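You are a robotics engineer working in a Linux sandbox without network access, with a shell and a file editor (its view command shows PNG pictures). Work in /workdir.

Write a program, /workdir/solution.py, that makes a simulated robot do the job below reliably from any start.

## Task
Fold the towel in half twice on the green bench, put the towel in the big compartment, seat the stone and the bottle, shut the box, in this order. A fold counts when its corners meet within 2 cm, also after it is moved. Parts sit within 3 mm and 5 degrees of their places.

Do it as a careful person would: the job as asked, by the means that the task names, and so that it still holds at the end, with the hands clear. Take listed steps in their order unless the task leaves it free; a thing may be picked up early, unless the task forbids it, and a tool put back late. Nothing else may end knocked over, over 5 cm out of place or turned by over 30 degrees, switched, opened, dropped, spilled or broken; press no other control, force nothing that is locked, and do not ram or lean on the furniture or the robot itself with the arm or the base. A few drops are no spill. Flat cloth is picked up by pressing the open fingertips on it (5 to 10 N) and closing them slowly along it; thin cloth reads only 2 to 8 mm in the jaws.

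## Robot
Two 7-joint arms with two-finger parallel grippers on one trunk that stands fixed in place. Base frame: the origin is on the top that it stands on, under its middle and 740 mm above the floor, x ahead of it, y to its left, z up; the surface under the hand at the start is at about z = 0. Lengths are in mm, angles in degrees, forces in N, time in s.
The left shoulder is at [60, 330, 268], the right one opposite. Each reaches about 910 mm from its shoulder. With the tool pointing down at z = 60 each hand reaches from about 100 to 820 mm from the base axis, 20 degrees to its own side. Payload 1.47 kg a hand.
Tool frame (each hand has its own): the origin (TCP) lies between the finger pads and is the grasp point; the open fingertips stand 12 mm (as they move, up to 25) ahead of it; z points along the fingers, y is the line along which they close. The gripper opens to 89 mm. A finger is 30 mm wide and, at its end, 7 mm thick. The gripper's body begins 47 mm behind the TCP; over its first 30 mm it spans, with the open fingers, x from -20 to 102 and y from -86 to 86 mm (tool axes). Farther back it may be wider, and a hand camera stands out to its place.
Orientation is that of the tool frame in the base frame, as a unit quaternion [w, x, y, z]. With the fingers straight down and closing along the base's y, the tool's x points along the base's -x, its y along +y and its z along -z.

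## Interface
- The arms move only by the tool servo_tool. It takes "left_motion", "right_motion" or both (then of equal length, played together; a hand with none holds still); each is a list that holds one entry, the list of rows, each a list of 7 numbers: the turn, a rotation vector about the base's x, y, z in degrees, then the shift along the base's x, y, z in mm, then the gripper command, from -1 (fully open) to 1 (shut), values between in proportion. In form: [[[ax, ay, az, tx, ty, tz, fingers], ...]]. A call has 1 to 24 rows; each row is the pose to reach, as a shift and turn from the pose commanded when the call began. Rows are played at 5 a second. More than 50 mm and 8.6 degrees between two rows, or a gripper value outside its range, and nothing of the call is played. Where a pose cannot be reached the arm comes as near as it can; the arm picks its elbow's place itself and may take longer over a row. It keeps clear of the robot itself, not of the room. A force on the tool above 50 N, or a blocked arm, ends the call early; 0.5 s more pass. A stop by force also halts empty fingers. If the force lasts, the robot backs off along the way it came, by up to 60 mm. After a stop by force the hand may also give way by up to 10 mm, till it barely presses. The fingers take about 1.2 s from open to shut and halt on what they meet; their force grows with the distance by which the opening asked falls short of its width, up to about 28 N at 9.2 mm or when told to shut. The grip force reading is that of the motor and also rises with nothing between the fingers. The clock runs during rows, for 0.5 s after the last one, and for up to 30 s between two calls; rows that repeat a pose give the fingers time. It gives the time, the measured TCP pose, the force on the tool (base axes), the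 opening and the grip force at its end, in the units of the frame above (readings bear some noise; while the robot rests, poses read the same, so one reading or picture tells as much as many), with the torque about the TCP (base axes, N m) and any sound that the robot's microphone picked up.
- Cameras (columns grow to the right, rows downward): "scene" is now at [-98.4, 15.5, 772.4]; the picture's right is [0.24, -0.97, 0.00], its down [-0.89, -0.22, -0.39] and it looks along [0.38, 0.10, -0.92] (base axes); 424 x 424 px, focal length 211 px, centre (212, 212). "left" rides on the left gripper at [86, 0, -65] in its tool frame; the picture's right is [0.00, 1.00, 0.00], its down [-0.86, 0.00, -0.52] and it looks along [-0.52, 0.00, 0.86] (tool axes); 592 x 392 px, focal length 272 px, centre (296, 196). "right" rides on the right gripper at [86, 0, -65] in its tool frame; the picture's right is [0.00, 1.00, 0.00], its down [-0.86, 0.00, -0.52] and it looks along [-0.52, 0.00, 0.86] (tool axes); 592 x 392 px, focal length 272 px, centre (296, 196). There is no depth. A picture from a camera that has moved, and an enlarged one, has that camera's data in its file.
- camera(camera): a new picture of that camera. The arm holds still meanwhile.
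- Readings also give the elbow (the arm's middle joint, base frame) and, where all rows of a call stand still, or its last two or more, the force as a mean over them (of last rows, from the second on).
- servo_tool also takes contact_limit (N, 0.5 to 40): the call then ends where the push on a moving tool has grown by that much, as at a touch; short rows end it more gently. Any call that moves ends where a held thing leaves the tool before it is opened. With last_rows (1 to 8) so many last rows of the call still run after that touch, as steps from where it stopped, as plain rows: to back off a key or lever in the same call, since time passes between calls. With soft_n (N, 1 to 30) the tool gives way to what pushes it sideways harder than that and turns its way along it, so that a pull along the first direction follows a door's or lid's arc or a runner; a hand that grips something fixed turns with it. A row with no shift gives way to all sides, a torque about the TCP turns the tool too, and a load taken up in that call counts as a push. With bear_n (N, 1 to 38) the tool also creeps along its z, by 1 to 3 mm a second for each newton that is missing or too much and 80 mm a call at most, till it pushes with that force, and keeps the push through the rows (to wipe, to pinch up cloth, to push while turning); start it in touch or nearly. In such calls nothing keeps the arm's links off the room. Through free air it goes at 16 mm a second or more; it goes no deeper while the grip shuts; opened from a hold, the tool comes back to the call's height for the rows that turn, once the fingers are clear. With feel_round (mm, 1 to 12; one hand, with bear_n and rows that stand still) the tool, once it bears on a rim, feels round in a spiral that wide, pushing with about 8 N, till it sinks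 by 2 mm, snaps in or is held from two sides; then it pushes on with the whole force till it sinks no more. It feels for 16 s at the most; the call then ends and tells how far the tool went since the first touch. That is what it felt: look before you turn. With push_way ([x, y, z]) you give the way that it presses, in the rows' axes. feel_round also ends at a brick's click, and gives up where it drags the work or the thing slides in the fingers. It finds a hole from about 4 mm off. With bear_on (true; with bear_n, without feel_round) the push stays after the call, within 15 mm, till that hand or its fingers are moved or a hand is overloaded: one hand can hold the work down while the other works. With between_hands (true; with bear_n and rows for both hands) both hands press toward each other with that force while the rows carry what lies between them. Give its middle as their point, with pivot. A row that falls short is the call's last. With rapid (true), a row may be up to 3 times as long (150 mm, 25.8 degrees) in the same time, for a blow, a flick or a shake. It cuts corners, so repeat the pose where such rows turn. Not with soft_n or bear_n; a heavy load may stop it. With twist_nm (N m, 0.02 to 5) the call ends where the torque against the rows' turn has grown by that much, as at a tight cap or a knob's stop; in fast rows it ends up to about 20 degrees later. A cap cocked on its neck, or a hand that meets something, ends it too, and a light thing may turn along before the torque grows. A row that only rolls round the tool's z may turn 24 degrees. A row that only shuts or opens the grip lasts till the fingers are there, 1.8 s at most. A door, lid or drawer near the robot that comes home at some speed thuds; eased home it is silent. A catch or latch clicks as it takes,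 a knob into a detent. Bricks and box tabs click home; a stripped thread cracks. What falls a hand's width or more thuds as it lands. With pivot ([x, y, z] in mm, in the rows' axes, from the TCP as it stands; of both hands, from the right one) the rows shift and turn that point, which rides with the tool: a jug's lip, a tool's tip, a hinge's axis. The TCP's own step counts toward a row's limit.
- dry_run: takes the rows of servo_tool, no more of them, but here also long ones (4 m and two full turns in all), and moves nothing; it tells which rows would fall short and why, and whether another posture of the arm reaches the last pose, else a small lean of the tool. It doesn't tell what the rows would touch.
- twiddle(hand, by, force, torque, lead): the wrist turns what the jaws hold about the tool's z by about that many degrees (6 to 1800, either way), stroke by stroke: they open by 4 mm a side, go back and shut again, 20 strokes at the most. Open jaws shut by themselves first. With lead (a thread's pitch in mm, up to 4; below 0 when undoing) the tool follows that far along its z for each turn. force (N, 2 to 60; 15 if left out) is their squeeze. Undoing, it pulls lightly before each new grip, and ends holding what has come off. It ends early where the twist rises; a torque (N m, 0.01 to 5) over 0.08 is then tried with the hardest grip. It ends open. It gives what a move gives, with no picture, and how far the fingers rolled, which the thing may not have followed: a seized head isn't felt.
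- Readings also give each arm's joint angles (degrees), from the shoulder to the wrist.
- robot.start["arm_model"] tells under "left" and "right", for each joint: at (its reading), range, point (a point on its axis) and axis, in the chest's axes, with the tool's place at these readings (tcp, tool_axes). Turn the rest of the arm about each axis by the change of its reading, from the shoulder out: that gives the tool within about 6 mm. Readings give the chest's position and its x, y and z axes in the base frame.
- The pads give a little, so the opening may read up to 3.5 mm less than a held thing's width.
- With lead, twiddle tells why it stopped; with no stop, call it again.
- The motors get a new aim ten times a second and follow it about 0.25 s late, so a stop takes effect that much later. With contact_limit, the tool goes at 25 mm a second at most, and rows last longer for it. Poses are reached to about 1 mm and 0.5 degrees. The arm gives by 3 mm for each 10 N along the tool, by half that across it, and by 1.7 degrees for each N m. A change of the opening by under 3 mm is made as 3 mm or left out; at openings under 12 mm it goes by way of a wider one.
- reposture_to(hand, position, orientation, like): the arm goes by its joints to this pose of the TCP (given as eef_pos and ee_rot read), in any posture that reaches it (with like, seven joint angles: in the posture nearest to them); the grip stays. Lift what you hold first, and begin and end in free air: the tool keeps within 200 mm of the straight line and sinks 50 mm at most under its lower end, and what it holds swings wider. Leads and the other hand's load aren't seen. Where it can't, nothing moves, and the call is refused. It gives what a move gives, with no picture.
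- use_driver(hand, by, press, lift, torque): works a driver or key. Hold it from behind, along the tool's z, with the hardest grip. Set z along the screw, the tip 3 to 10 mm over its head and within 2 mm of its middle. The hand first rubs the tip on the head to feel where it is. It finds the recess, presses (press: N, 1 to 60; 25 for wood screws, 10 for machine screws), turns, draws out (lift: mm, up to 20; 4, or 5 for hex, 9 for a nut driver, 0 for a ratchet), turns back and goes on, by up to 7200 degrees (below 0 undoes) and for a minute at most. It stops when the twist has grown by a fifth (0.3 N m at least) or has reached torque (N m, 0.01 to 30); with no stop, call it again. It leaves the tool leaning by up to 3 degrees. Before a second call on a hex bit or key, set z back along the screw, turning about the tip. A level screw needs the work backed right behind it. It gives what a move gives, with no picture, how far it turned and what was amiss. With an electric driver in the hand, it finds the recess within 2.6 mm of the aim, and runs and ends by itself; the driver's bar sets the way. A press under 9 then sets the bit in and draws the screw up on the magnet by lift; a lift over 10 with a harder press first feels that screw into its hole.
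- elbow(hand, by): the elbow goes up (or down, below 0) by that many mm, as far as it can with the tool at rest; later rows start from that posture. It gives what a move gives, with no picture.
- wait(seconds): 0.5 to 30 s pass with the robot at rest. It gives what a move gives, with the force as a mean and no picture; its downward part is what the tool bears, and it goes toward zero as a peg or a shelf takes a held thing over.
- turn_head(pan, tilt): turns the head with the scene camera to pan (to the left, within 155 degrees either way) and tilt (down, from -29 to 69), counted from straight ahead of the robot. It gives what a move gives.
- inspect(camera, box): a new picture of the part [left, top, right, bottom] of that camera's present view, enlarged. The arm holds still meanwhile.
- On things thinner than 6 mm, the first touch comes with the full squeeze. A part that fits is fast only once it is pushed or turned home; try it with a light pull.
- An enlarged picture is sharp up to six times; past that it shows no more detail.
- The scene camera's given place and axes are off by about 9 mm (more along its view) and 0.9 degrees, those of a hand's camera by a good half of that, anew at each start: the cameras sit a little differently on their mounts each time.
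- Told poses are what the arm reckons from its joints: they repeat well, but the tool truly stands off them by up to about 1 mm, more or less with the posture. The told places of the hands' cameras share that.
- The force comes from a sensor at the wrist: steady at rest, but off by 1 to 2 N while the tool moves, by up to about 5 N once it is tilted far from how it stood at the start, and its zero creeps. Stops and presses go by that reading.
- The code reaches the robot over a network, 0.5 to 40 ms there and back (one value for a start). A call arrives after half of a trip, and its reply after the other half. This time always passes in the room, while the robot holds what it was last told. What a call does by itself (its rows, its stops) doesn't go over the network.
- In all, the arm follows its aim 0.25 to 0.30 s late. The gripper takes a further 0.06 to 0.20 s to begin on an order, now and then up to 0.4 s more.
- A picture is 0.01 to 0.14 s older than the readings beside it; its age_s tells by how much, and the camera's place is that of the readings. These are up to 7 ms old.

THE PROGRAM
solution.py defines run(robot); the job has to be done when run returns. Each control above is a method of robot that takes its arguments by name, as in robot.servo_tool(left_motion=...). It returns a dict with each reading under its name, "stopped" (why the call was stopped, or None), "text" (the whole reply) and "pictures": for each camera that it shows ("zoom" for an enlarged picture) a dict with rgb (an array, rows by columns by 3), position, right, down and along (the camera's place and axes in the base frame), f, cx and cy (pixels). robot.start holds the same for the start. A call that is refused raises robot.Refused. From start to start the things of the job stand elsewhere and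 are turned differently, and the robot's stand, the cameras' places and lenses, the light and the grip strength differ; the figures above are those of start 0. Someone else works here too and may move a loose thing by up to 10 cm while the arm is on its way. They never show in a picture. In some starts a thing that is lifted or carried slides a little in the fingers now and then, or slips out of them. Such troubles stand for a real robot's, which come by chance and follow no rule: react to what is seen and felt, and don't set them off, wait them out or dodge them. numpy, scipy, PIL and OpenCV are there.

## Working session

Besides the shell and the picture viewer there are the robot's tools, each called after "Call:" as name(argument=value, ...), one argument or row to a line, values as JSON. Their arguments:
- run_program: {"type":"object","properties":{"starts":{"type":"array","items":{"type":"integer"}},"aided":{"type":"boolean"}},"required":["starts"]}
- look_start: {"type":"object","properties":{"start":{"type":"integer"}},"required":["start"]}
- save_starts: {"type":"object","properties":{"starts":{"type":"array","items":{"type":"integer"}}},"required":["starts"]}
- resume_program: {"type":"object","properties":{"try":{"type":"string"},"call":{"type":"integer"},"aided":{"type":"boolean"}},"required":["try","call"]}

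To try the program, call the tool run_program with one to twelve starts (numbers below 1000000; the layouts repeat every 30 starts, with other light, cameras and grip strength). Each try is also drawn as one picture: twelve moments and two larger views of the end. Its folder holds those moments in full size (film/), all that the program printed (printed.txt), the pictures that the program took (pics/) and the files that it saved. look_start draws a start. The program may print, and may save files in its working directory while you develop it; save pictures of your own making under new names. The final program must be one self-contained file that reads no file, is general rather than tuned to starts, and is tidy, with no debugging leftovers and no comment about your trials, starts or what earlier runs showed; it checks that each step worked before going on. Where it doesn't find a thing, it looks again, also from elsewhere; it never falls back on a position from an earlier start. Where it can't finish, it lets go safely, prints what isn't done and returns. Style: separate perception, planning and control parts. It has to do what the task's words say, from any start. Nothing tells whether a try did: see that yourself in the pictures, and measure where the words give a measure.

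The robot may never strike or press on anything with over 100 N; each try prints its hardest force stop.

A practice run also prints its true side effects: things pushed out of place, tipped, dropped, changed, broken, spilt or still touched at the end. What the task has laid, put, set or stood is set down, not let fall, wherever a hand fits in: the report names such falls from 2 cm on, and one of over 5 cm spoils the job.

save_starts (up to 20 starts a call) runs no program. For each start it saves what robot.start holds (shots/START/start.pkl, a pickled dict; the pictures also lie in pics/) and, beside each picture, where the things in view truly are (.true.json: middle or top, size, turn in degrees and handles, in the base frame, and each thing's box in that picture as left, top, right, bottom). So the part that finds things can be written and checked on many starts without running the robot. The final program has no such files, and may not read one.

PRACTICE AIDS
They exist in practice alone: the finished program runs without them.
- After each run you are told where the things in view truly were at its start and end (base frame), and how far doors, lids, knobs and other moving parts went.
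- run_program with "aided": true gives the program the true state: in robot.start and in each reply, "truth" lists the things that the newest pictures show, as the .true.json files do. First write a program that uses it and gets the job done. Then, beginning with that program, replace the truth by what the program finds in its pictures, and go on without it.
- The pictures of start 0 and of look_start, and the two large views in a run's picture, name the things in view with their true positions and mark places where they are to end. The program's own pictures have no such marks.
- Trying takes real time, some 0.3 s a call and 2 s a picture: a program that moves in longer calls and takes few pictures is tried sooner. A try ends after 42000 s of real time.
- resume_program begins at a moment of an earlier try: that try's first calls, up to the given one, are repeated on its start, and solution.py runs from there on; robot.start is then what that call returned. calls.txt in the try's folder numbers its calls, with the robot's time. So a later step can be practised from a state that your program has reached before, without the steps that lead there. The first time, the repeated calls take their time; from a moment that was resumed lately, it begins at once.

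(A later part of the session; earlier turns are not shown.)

View /workdir/dev/m.png

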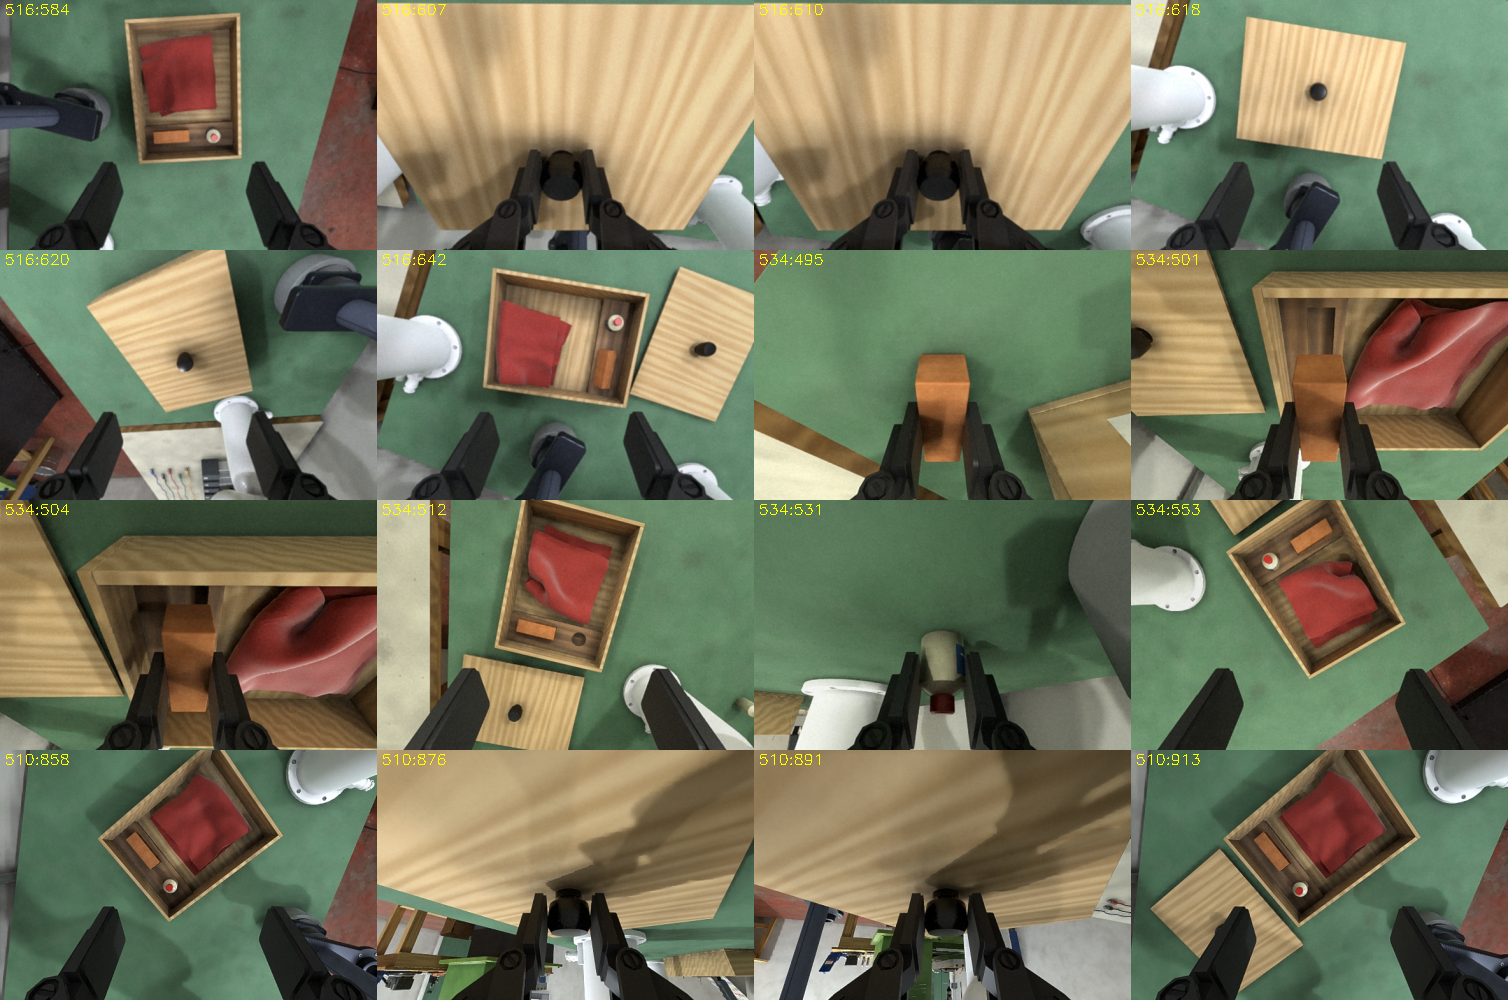

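```bash
cd /workdir && cat src/d_towel.py; grep -n "class View" -A75 src/b_view.py
```

```text
# ======================================================================================
# Perception: the towel
# ======================================================================================

def blurred(image, width):
    return cv2.GaussianBlur(image, (0, 0), float(width))


def grain_of(view, point):
    """The fine pattern that a view shows on things as far away as `point`, with the same contrast all over."""
    pixel = view.pixel_size(point)
    shade = np.log(view.rgb @ np.float32([1.0, 0.6, 0.0]) + 8)
    grain = blurred(shade, 0.7 / pixel) - blurred(shade, 2.5 / pixel)
    return grain / np.sqrt(blurred(grain ** 2, 2.0 / pixel) + 1e-6)


class Relief:
    """The height of what lies on a part of the bench: that at which the grain of several views agrees."""

    LEVELS = np.arange(-6.0, 56.0)

    def __init__(self, views, grid):
        self.grid = grid
        grains = [grain_of(view, at_height(grid.points.mean((0, 1)), 0.0)) for view in views]
        shown = ([grid.show(view, grain, level) for view, grain in zip(views, grains)] for level in self.LEVELS)
        accord = np.array([np.mean([a * b for a, b in itertools.combinations(sheets, 2)], axis=0) for sheets in shown])
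        bare = np.all([grid.show(view, view.material("bench"), 0.0) > 0.99 for view in views], axis=0)
        near, wide = (np.array([blurred(sheet, width / grid.cell) for sheet in accord]) for width in (3.0, 7.0))
        smooth = ndimage.gaussian_filter1d(near + ndimage.maximum_filter1d(wide, 5, axis=0), 0.8, axis=0)
        peak = smooth[1:-1].argmax(0) + 1
        below, best, above = (np.take_along_axis(smooth, peak[None] + step, 0)[0] for step in (-1, 0, 1))
        heights = self.LEVELS[peak] + np.clip((above - below) / np.maximum(4 * best - 2 * below - 2 * above, 1e-6), -1, 1)
        self.heights = ndimage.median_filter(heights, 5) - self._ground(accord, ndimage.binary_erosion(bare, iterations=6))

    def _ground(self, accord, bare):
        """The plane on which the bare bench seems to lie."""
        offsets = self.grid.points - self.grid.points.mean((0, 1))
        terms, sectors = at_height(offsets / 300, 1.0), heading(offsets) // 30
        patches = [patch for patch in (bare & (sectors == sector) for sector in range(-6, 6)) if patch.sum() > 300]
        profiles = [accord[:13, patch].mean(1) for patch in patches]
        levels = [np.average(self.LEVELS[:13], weights=(profile - 0.6 * profile.max()).clip(1e-9)) for profile in profiles]
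        rows = np.reshape([terms[patch].mean(0) for patch in patches], (-1, 3))
        return terms @ least_squares(lambda plane: np.r_[rows @ plane - levels, 0.2 * plane], np.zeros(3), loss="soft_l1", f_scale=0.4).x

    def at(self, points):
        return self.grid.read(self.heights, points)


def crossing(first, second):
    """Where the straight lines through two runs of points meet."""
    (a, u), (b, v) = ((points.mean(0), np.linalg.svd(points - points.mean(0))[2][0]) for points in (first, second))
    return a + u * np.linalg.lstsq(np.stack([u, -v], 1), b - a, rcond=None)[0][0]


@dataclass
class Corner:
    """A corner of the towel's outline; `merit` is near 1 if it is shaped like one of the cloth's own, lying flat."""
    index: int
    point: np.ndarray
    inward: float
    spread: float
    merit: float

    @property
    def frame(self):
        return np.r_[self.point, self.inward]


class Towel:
    """The towel as some views show it from above. Its outline, at the height `level`, runs anticlockwise with a point every millimetre."""

    def __init__(self, views, bench, level=1.5, ground="bench"):
        self.views = views
        grid = Grid(bench.centre, np.ptp(bench.corners(), axis=0) / 2, 1.25)
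        bare, cover = (np.any([grid.show(view, view.material(name), level) > 0.5 for view in views], axis=0) for name in (ground, "towel"))
        cover = ndimage.binary_opening(cover & ~bare & (bench.distance(grid.points) < -8), iterations=2)
        contours = cv2.findContours(ndimage.binary_dilation(cover).astype(np.uint8), cv2.RETR_EXTERNAL, cv2.CHAIN_APPROX_NONE)[0]
        self.area = max(map(cv2.contourArea, contours), default=0.0) * grid.cell ** 2
        if self.area < 3000:
            raise Trouble("the towel is not in view")
        points = ndimage.gaussian_filter1d(grid.place(max(contours, key=cv2.contourArea)[::-1, 0]), 1.5, axis=0, mode="wrap")
        lengths = np.r_[0, np.cumsum(norm(np.diff(points, axis=0)))]
        self.outline = np.stack([np.interp(np.arange(0, lengths[-1]), lengths, values) for values in points.T], -1)
        self.prism = bounding_rect(self.outline, 50.0)
        self.free = grid.read(bare, self.outline - 4 * direction(self.inward(np.arange(len(self.outline)), 4))) > 0.5

    @cached_property
    def relief(self):
        low, high = self.outline.min(0), self.outline.max(0)
        return Relief(self.views[:3], Grid((low + high) / 2, (high - low) / 2 + 40, 1.1))

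    def at(self, index):
        return self.outline[np.asarray(index, int) % len(self.outline)]

    def inward(self, index, reach=15):
        return heading(left_of(self.at(index + reach) - self.at(index - reach)))

    def depth_inside(self, point):
        return cv2.pointPolygonTest(self.outline.astype(np.float32), tuple(map(float, point[:2])), True)

    def thinness(self, frame):
        """Near 1 if the cloth round a frame is a single layer on the bench."""
        patch = Rect(frame[:2], frame[2], (22.0, 26.0)).lattice(4)
        return 1 / (1 + (max(np.percentile(self.relief.at(patch), 60) - 2.5, 0.0) / 3.5) ** 2)

    def bend(self, index, reach):
        return wrap(self.inward(index + reach // 2 + 2, reach // 2) - self.inward(index - reach // 2 - 2, reach // 2))

    def straight_run(self, index, way):
        """How far the outline runs straight from a corner on, forwards (way 1) or backwards (-1)."""
        for length in range(20, 320, 5):
            points = self.at(index + way * np.arange(5, length))
            if np.abs((points - points[0]) @ left_of(unit(points[-1] - points[0]))).max() > 1.5 + length / 50:
                break
        return length - 5

    def smooth_run(self, index, way):
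        """How far the outline runs from a corner on before it has a kink, as where an edge dives under a fold."""
        lengths = np.arange(25, 320)
        return int(lengths[(np.abs(self.bend(index + way * lengths, 10)) > 33) | (lengths == 319)][0])

    @cached_property
    def corners(self):
        bends = self.bend(np.arange(len(self.outline)), 16)
        corners = []
        for index in np.flatnonzero((bends > 45) & (bends == ndimage.maximum_filter1d(bends, 31, mode="wrap"))):
            runs = [self.straight_run(index, way) for way in (-1, 1)]
            legs = [self.at(index + way * np.arange(5, min(run, 45))) for way, run in zip((-1, 1), runs)]
            point, ways = crossing(*legs), [unit(leg[-1] - leg[0]) for leg in legs]
            angle = np.degrees(np.arccos(ways[0] @ ways[1]))
            faults = [(angle - 90) / (14 if angle > 90 else 40), max(norm(point - self.at(index)) - 3, 0) / 6,
                      *(max(1 - run / 50, 0) for run in runs), 3 * (1 - self.free.take(index + np.arange(-30, 31), mode="wrap").mean())]
            corners.append(Corner(index, point, heading(sum(ways)), angle, 1 / (1 + np.square(faults).sum())))
        return sorted(corners, key=lambda corner: -corner.merit)

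    def corner_near(self, point, inward, reach, merit):
        """The corner of at least that merit which lies near a point and opens about that way, or None."""
        return next((corner for corner in self.corners if corner.merit > merit
                     and norm(corner.point - point) < reach and abs(wrap(corner.inward - inward)) < 30), None)

    def seen_from(self, frame):
        return Rect(frame[:2], frame[2], (0, 0)).inward(self.outline)

    def aligned(self, frame):
        """The frame, turned so as to lie along and across the outline near it."""
        near = np.flatnonzero(self.free & (norm(self.outline - frame[:2]) < 130))
        return placed(frame, 0.0, 0.0, np.median(np.r_[0.0, wrap(self.inward(near) - frame[2], 90.0)]))

    def edge(self, frame, lanes):
        """The points, in a frame, at which the cloth begins ahead of it and between two lines to its left."""
        points = self.seen_from(frame)
        facing = np.abs(wrap(self.inward(np.arange(len(points)), 6) - frame[2])) < 50
        chosen = self.free & facing & (points[:, 1] > min(lanes)) & (points[:, 1] < max(lanes))
        if chosen.sum() < 8:
            raise Trouble("an edge of the towel is not where it should be")
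        return points[chosen]

    def square_corner(self, guess):
        """The frame at which the outermost edges of the layers would meet; like the `guess`, it faces into the cloth between them."""
        for _ in range(2):
            ahead = [np.percentile(self.edge(placed(guess, 0.0, 0.0, 45 * side), (-5 * side, -65 * side)) @ (1, -0.05 * side), 15) for side in (1, -1)]
            guess = placed(guess, (ahead[0] + ahead[1]) / np.sqrt(2), (ahead[0] - ahead[1]) / np.sqrt(2))
        return guess

    def covers(self, prism):
        return self.depth_inside(prism.centre) > 0

    def overlaps(self, prism):
        return (prism.distance(self.outline) < -10).sum() > 40

    def is_seen_by(self, view):
        """Whether a later view still shows the outline where it was."""
        shift = 8 * direction(self.inward(np.arange(len(self.outline))))
        inner, outer = (view.project(at_height(self.outline + side * shift, 1.5)) for side in (1, -1))
        towel, bench = view.material("towel"), view.material("bench")
        right, wrong = view.sample(towel, inner) * view.sample(bench, outer), view.sample(bench, inner)
        return right @ self.free + 10 > 0.7 * wrong @ self.free


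class HemGauge:
    """Tells from views of a hand's side how deep a hem runs between its nearly shut fingers."""

    def __init__(self, view, tool):
        """Finds the near fingertip, as a grey block with cloth on three sides; `fit` is near 1 if it is clearly seen."""
        pattern = np.ones((49, 18), np.float32)
        pattern[6:43, 6:] = -1
        fits = cv2.matchTemplate(self._cloth(view, tool), pattern / pattern.size, cv2.TM_CCORR)[:, 10:30]
        self.row, self.column = np.add(np.unravel_index(fits.argmax(), fits.shape), (43, 16))
        self.fit = fits.max()

    @staticmethod
    def _cloth(view, tool):
        """The plane between the fingers in millimetres, from ahead of their tips backwards: 1 for cloth, -1 for grey."""
        ahead, aside = np.meshgrid(np.arange(50.0, -45.0, -1), np.arange(-50.0, 45.0))
        pixels = view.project(tool.outward(np.stack([aside, 0 * aside, ahead], -1)))
        return np.clip(6 * (view.sample(view.colours[..., 0], pixels) - 0.52), -1, 1)

    def depth(self, view, tool):
        """How much of the far finger the cloth hides."""
        strip = self._cloth(view, tool)[self.row + 3:self.row + 12, self.column:].mean(0)
        return float(np.r_[0, np.cumsum(strip)].argmax())
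7:class View:
8-    """One picture with its camera. `mount` corrects the told camera pose: a shift and a turn in its own axes."""
9-
10-    def __init__(self, picture, mount, bench_tint=None):
11-        self.rgb = np.asarray(picture["rgb"], np.float32)
12-        self.linear = self.rgb ** 2 / 255
13-        self.greenness = self.linear[..., 1] - self.linear[..., 0]
14-        self.focal = float(picture["f"])
15-        self.middle = np.array([picture["cx"], picture["cy"]], float) - 0.5
16-        axes = np.array([picture["right"], picture["down"], picture["along"]], float).T
17-        self.told = Pose(np.array(picture["position"], float), Rotation.from_matrix(axes).as_matrix())
18-        self.pose = self.told.then(Pose(mount[:3], turn_matrix(mount[3:])))
19-        logs = np.log(cv2.GaussianBlur(self.rgb, (0, 0), 0.6) + 4.0)
20-        colours = np.stack([logs[..., 0] - logs[..., 1], logs[..., 1] - logs[..., 2], logs.mean(-1)], -1)
21-        self.bench_tint = self._bench_tint(colours, bench_tint)
22-        self.colours = colours - self.bench_tint
23-
24-    @staticmethod
25-    def _bench_tint(colours, earlier):
26-        green = (colours[..., 0] < -0.15) & (colours[..., 1] > 0.08) & (colours[..., 1] < 0.45) & (colours[..., 2] > 3.5)
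27-        if green.mean() > 0.03:
28-            return np.median(colours[green], axis=0)
29-        return np.array([-0.28, 0.27, 4.6], np.float32) if earlier is None else earlier
30-
31-    def mounted(self, mount):
32-        view = copy.copy(self)
33-        view.pose = self.told.then(Pose(mount[:3], turn_matrix(mount[3:])))
34-        return view
35-
36-    def project(self, points):
37-        local = self.pose.inward(points)
38-        depth = np.where(local[..., 2:] > 1.0, local[..., 2:], 1e-3)
39-        return self.middle + self.focal * local[..., :2] / depth
40-
41-    def rays(self, pixels):
42-        flat = (np.asarray(pixels, float) - self.middle) / self.focal
43-        return unit(np.concatenate([flat, np.ones(flat.shape[:-1] + (1,))], -1) @ self.pose.axes.T)
44-
45-    def on_plane(self, pixels, z):
46-        rays = self.rays(pixels)
47-        return self.pose.point + rays * (z - self.pose.point[2]) / np.minimum(rays[..., 2:], -1e-3)
48-
49-    def holds(self, pixels, border=1.0):
50-        size = np.array(self.rgb.shape[1::-1]) - 1
51-        return ((pixels >= border) & (pixels <= size - border)).all(-1)
52-
53-    def sample(self, image, pixels, outside=0.0):
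54-        pixels = np.clip(pixels, -1e4, 1e4).astype(np.float32)
55-        sheet = pixels.reshape(-1, pixels.shape[-2], 2)
56-        values = cv2.remap(np.asarray(image, np.float32), sheet, None, cv2.INTER_LINEAR,
57-                           borderMode=cv2.BORDER_CONSTANT, borderValue=(outside,) * 3)
58-        return values.reshape(pixels.shape[:-1] + np.shape(image)[2:])
59-
60-    def pixel_size(self, point):
61-        return self.pose.inward(point)[..., 2] / self.focal
62-
63-    def material(self, name):
64-        """Mask of a material, told by its colour against that of the bench top."""
65-        red, yellow, light = np.moveaxis(self.colours, -1, 0)
66-        if name == "bench":
67-            return (red < 0.14) & (np.abs(yellow) < 0.2)
68-        if name == "towel":
69-            return (red > 0.42) & (yellow < -0.04 + 0.1 * (red - 0.9).clip(0)) & (light > -1.7)
70-        if name == "box":
71-            return (red > 0.2) & (yellow > -0.08) & ~self.material("towel")
72-        if name == "wood":
73-            return (red > 0.3) & (red < 0.62) & (yellow > -0.02) & (light > -1.0)
74-        if name == "stone":
75-            return (red > 0.58) & (yellow > 0.09) & (light > -1.2)
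76-        if name == "orange":
77-            return self.material("stone") & (red > 0.64 - 0.1 * light.clip(max=0))
78-        if name == "dark":
79-            return (light < -0.75) & (red > 0.1) & (red < 0.7)
80-        if name == "finger":
81-            return ndimage.binary_opening((red > 0.1) & (red < 0.45) & (light < -0.3), iterations=3)
82-        if name == "grey":
```

```bash
cd /workdir && grep -n "def hfelt" -A6 dev/cloth.py | cut -c1-200; for f in runs/1[89]*/log.txt runs/2*/log.txt; do grep -H "FEEL\|TOWEL tips\|TOWEL felt\|INSIDE" $f 2>/dev/null; done | python3 -c "
import sys,re
cur=None;out=[]
for l in sys.stdin:
    run=l.split('/')[1]; call=int(re.search(r'\[(\d+) ',l)[1])
    if 'FEEL' in l:
        fl,v=map(float,l.split('FEEL')[1].split())
        if cur is None: ref=(fl,v)
        else: cur['f'].append(v); cur['floor']=fl
    elif 'tips' in l: cur=dict(run=run,call=call,ref=ref,f=[],tips=l.split('top')[1].strip())
    elif 'felt' in l and cur:
        if cur.get('floor',0)>3: print(cur['run'][:3],cur['run'][9:],cur['call'],cur['ref'],cur['f'],l.split('top')[1].strip())
        cur=None
" | cut -c1-150
```

```text
35:def hfelt(stack):
36-    D = tw('felt', stack); HIST.append(f"{D[5] if D else ''}~{_S['feel']:.2f}")
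37-def hslide(f, force):
38-    h = f.hands[0]; note('SLIDE', force, f.arms.pose(h).point, f.arms.force(h), f.arms.width(h))
193 5 542 (62.0, 0.87) [3.51, 3.42, 3.78] 53 [[6,0,9],[3,-5,7],[-2,17,13],[4,10,11]] 10 23
197 0 349 (20.0, 0.78) [4.19] 33 [[7,-4,13],[-2,-3,7],[2,0,10],[4,-4,11]] 4 11
197 1 747 (62.0, 0.91) [1.73, 1.47, 1.38] 82 [[204,167,34],[-4,26,14],[4,2,7],[210,169,43]] 27 268
197 12 431 (62.0, 0.89) [3.27, 3.01, 4.67] 40 [[1,16,15],[-2,6,7],[-2,7,9],[3,2,13]] 8 15
197 2 369 (62.0, 0.57) [3.22, 2.92, 3.39] 46 [[17,13,19],[-2,5,7],[5,3,8],[6,0,9]] 7 24
197 3 376 (20.0, 0.78) [3.9] 37 [[-2,-17,7],[4,-5,12],[4,0,10],[-2,-15,9]] 5 18
197 4 320 (20.0, 0.77) [4.09] 36 [[0,10,12],[-2,5,7],[-1,6,9],[-1,2,9]] 4 8
197 5 574 (62.0, 0.85) [4.11] 35 [[0,-2,7],[3,13,17],[5,6,13],[2,10,12]] 6 18
197 7 319 (20.0, 0.89) [4.38] 42 [[6,4,12],[-4,5,7],[3,-2,8],[-1,4,10]] 7 11
197 9 378 (20.0, 1.07) [4.7] 29 [[4,9,7],[4,5,20],[4,4,7],[2,12,9]] 6 14
204 1 759 (62.0, 0.98) [4.19] 31 [[-3,8,7],[1,12,14],[3,0,9],[-1,7,9]] 7 13
225 412 690 (20.0, 0.67) [4.41] 41 [[-2,5,7],[1,7,9],[8,-1,13],[4,13,20]] 11 16
225 418 413 (62.0, 0.58) [4.5] 34 [[2,8,12],[0,-3,7],[1,-1,9],[2,4,10]] 4 12
225 421 369 (62.0, 0.97) [4.49] 30 [[-4,17,7],[2,6,13],[0,5,9],[2,0,7]] 6 18
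225 423 671 (20.0, 0.9) [3.04, 2.68, 2.59] 35 [[19,2,11],[13,-1,13],[1,-7,7],[5,-6,11]] 7 20
225 427 351 (20.0, 0.69) [3.98] 35 [[-1,13,13],[5,-4,7],[2,0,8],[-1,2,8]] 4 19
225 431 460 (62.0, 0.48) [3.89] 22 [[1,2,11],[3,-1,11],[1,10,8],[0,1,9]] 3 11
225 434 718 (62.0, 0.98) [3.4, 3.19, 2.88] 46 [[-2,-8,14],[0,-1,7],[11,1,9],[15,-16,28]] 11 29
```

```bash
cd /workdir/dev && cat > t121.py <<'EOF'
from off import *
from pv import pics
import json
from PIL import Image
def pic(f):
    d=json.load(open(f)); d['rgb']=np.array(Image.open(f[:-4]+'png').convert('RGB')); return d
K={510:[[236,-79,20],[234,-77,11],[235,-72,10],[242,-63,7]],513:[[284,-30,12],[296,-35,7],[292,-35,8],[296,-33,9]],522:[[349,77,11],[344,74,7],[347,74,8],[353,74,9]],
528:[[234,185,10],[232,186,7],[237,182,13],[244,179,9]],531:[[246,325,20],[242,334,21],[245,318,12],[241,325,15]],534:[[351,436,13],[361,435,15],[364,435,7],[336,440,13]],537:[[275,5,12],[280,0,7],[279,0,8],[284,-1,9]],525:[[225,58,13],[222,55,7],[225,53,8],[228,51,10]]}
ims=[]
for s,k in K.items():
    k=np.array(k,float); L=[(n,f,json.load(open(f))) for n,c,f in pics(f'227_start{s}') if c in HANDS]
    n,f,_=[x for x in L if 179<x[2]['position'][2]<184.5 and norm(np.array(x[2]['position'][:2])-k[0,:2])<190][-1 if s!=534 else 0]
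    if s==534: n,f,_=[x for x in L if x[0]==440][0]
    v=View(pic(f),np.zeros(6)); g=Grid(k.mean(0)[:2],np.array([80.,80.]),.44)
    im=np.stack([g.show(v,v.rgb[...,c],9.) for c in range(3)],-1); im=np.ascontiguousarray((255*(im.clip(0,255)/255)**.8).astype(np.uint8))
    px=lambda p:tuple(int(x) for x in np.unravel_index(norm(g.points-p[:2]).argmin(),g.points.shape[:2])[::-1])
    for p in k: cv2.circle(im,px(v.on_plane(v.project(p),9.)),3,(0,255,255),1)
    t=Towel([v],Rect(k[0,:2],0.,(600,600)),9.,'box')
    for p in t.outline[t.free][::6]:
        if np.abs(p-k.mean(0)[:2]).max()<78: cv2.circle(im,px(p),0,(255,255,255),1)
    cv2.putText(im,f'{s}:{n}',(4,14),0,.5,(255,255,0)); ims.append(im)
save(ims,4)
EOF
python3 t121.py
```

```text
Traceback (most recent call last):
  File "/workdir/dev/t121.py", line 12, in <module>
    n,f,_=[x for x in L if 179<x[2]['position'][2]<184.5 and norm(np.array(x[2]['position'][:2])-k[0,:2])<190][-1 if s!=534 else 0]
          ~~~~~~~~~~~~~~~~~~~~~~~~~~~~~~~~~~~~~~~~~~~~~~~~~~~~~~~~~~~~~~~~~~~~~~~~~~~~~~~~~~~~~~~~~~~~~~~~~~~~^^^^^^^^^^^^^^^^^^^^^
IndexError: list index out of range
```

View /workdir/dev/m.png

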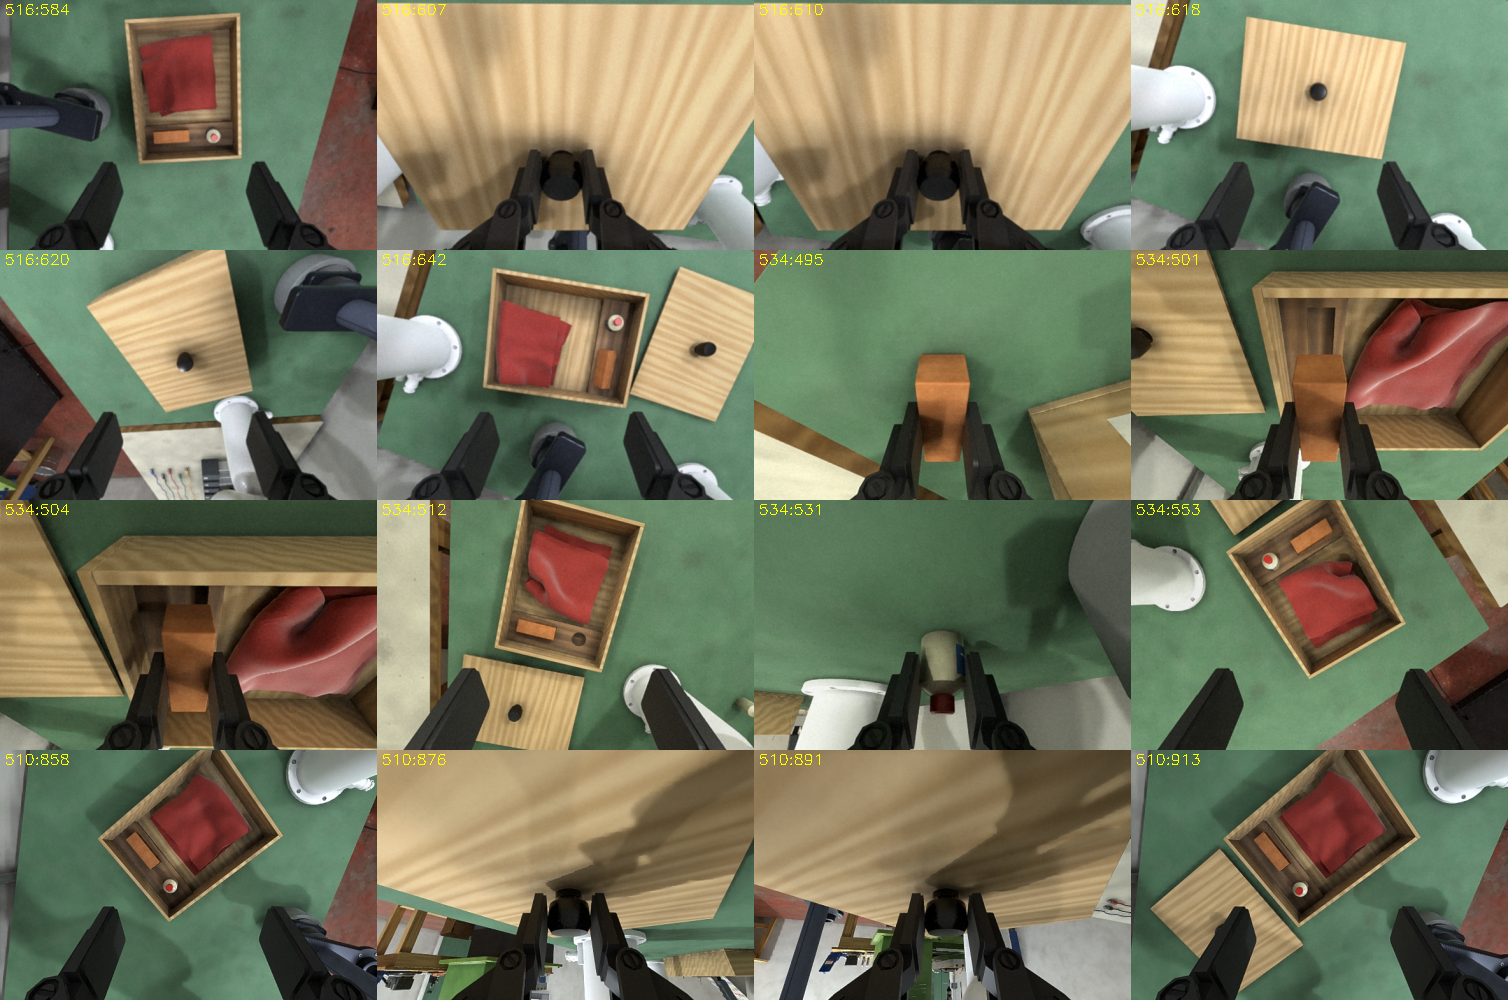

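```bash
cd /workdir && python3 - <<'EOF'
import sys; sys.path.insert(0,'/workdir/dev')
from pv import *
L=[(n,c,json.load(open(f)),f) for n,c,f in pics('227_start519')]
items=[]
for i,(n,c,d,f) in enumerate(L):
    if c=='zoom' and d['position'][2]<600 and L[i-1][1]=='zoom' and L[i-2][1]=='zoom': items.append((str(n),f))
    elif c in('left','right') and 180.5<d['position'][2]<184.2: items.append((str(n)+'T',f))
print(len(items)); sheet(items,6,165)
EOF
```

```text
29
```

View /workdir/dev/m.png

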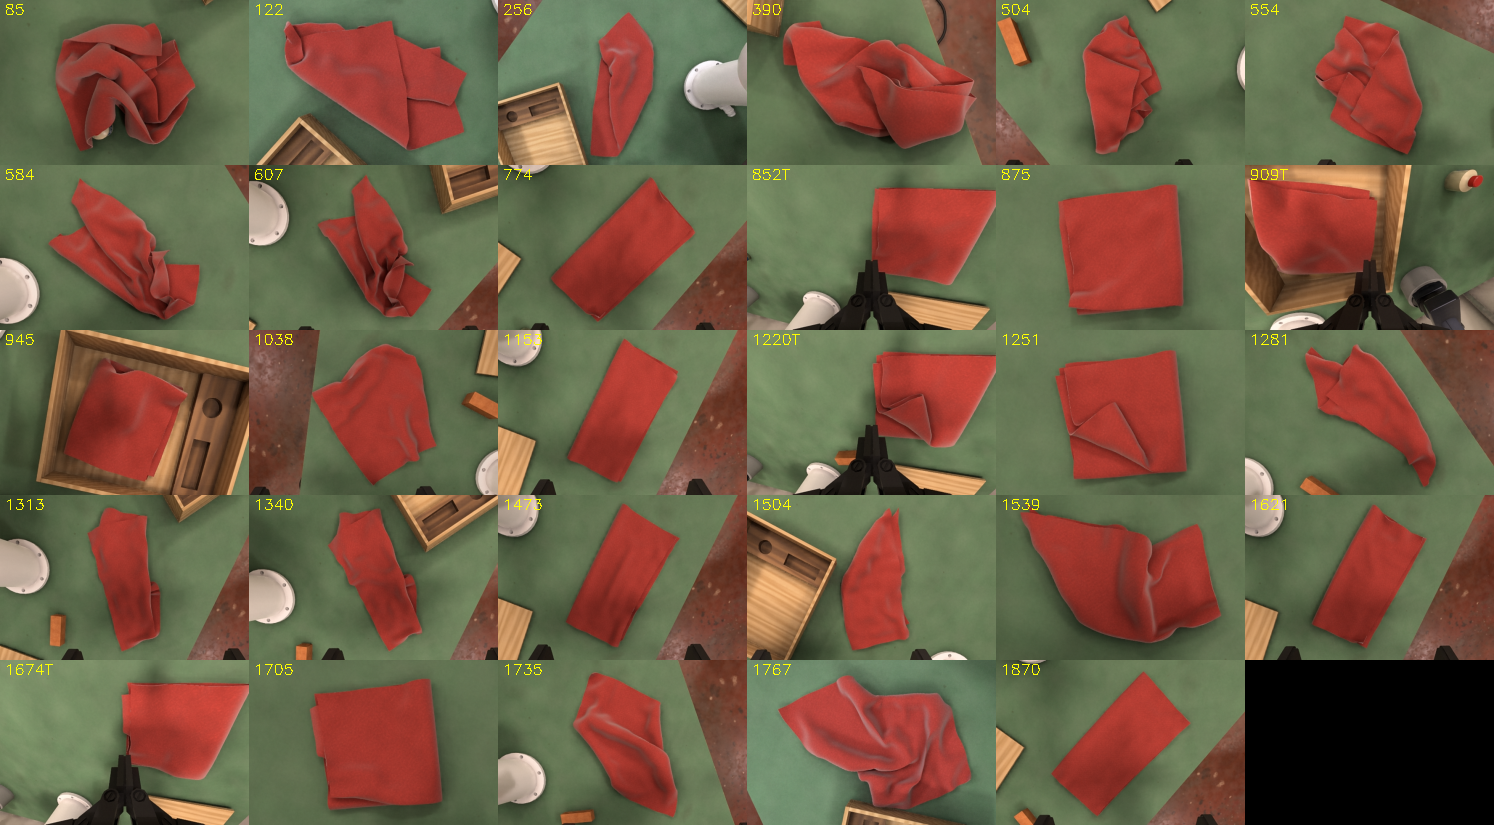

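```bash
cd /workdir/dev && cat > t122.py <<'EOF'
from off import *
from pv import pics
import json
from PIL import Image
def view(s,n):
    f=[f for k,c,f in pics(f'227_start{s}') if k==n][0]; d=json.load(open(f)); d['rgb']=np.array(Image.open(f[:-4]+'png').convert('RGB')); return View(d,np.zeros(6))
if __name__=='__main__':
  for n,name in ((590,'box'),(618,'shut box'),(642,'box'),(672,'shut box')):
    t,s=fit_thing([view(516,n)],name,(203,95,-161)); print(n,t.centre,t.yaw,s)
EOF
python3 t122.py; python3 - <<'EOF'
import sys; sys.path.insert(0,'/workdir/dev')
from pv import *
for s in (528,525):
    L=[(n,c,json.load(open(f)),f) for n,c,f in pics(f'227_start{s}')]
    print(s,' '.join(f"{n}{c[0]}{d['position'][2]:.0f}" for n,c,d,f in L if 'position' in d and c!='zoom' and c!='scene' and n>(540 if s==528 else 490)))
EOF
cd ..; N=4 H=250 python3 dev/pv.py 227_start528 563 576 594 602 617 622 630-660 525:504-535
```

```text
590 [200.61  83.37] -161.7252219528713 0.2727272727272727
618 [195.71  94.23] -158.75202441777512 0.2878787878787879
642 [196.47  91.11] -158.74788453776884 0.22727272727272727
672 [197.66  88.05] -158.38562592491823 0.10606060606060606
528 541r202 544r149 552r380 555r290 558r136 563r47 576r137 584r290 589l228 594l138 602l131 612r290 614r360 617r194 622r104 629r290 632r253 636l227 641l138 649r290 651r254 662l279 664l279 666l278 668l279 670l279 672l279 674l279 676l279 678l279 680l279
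525 493r217 496r360 499r217 504r106 512r273 515r198 525r216 533r360 535r360 541l194 546l85 551l250 554l177 564r380
```

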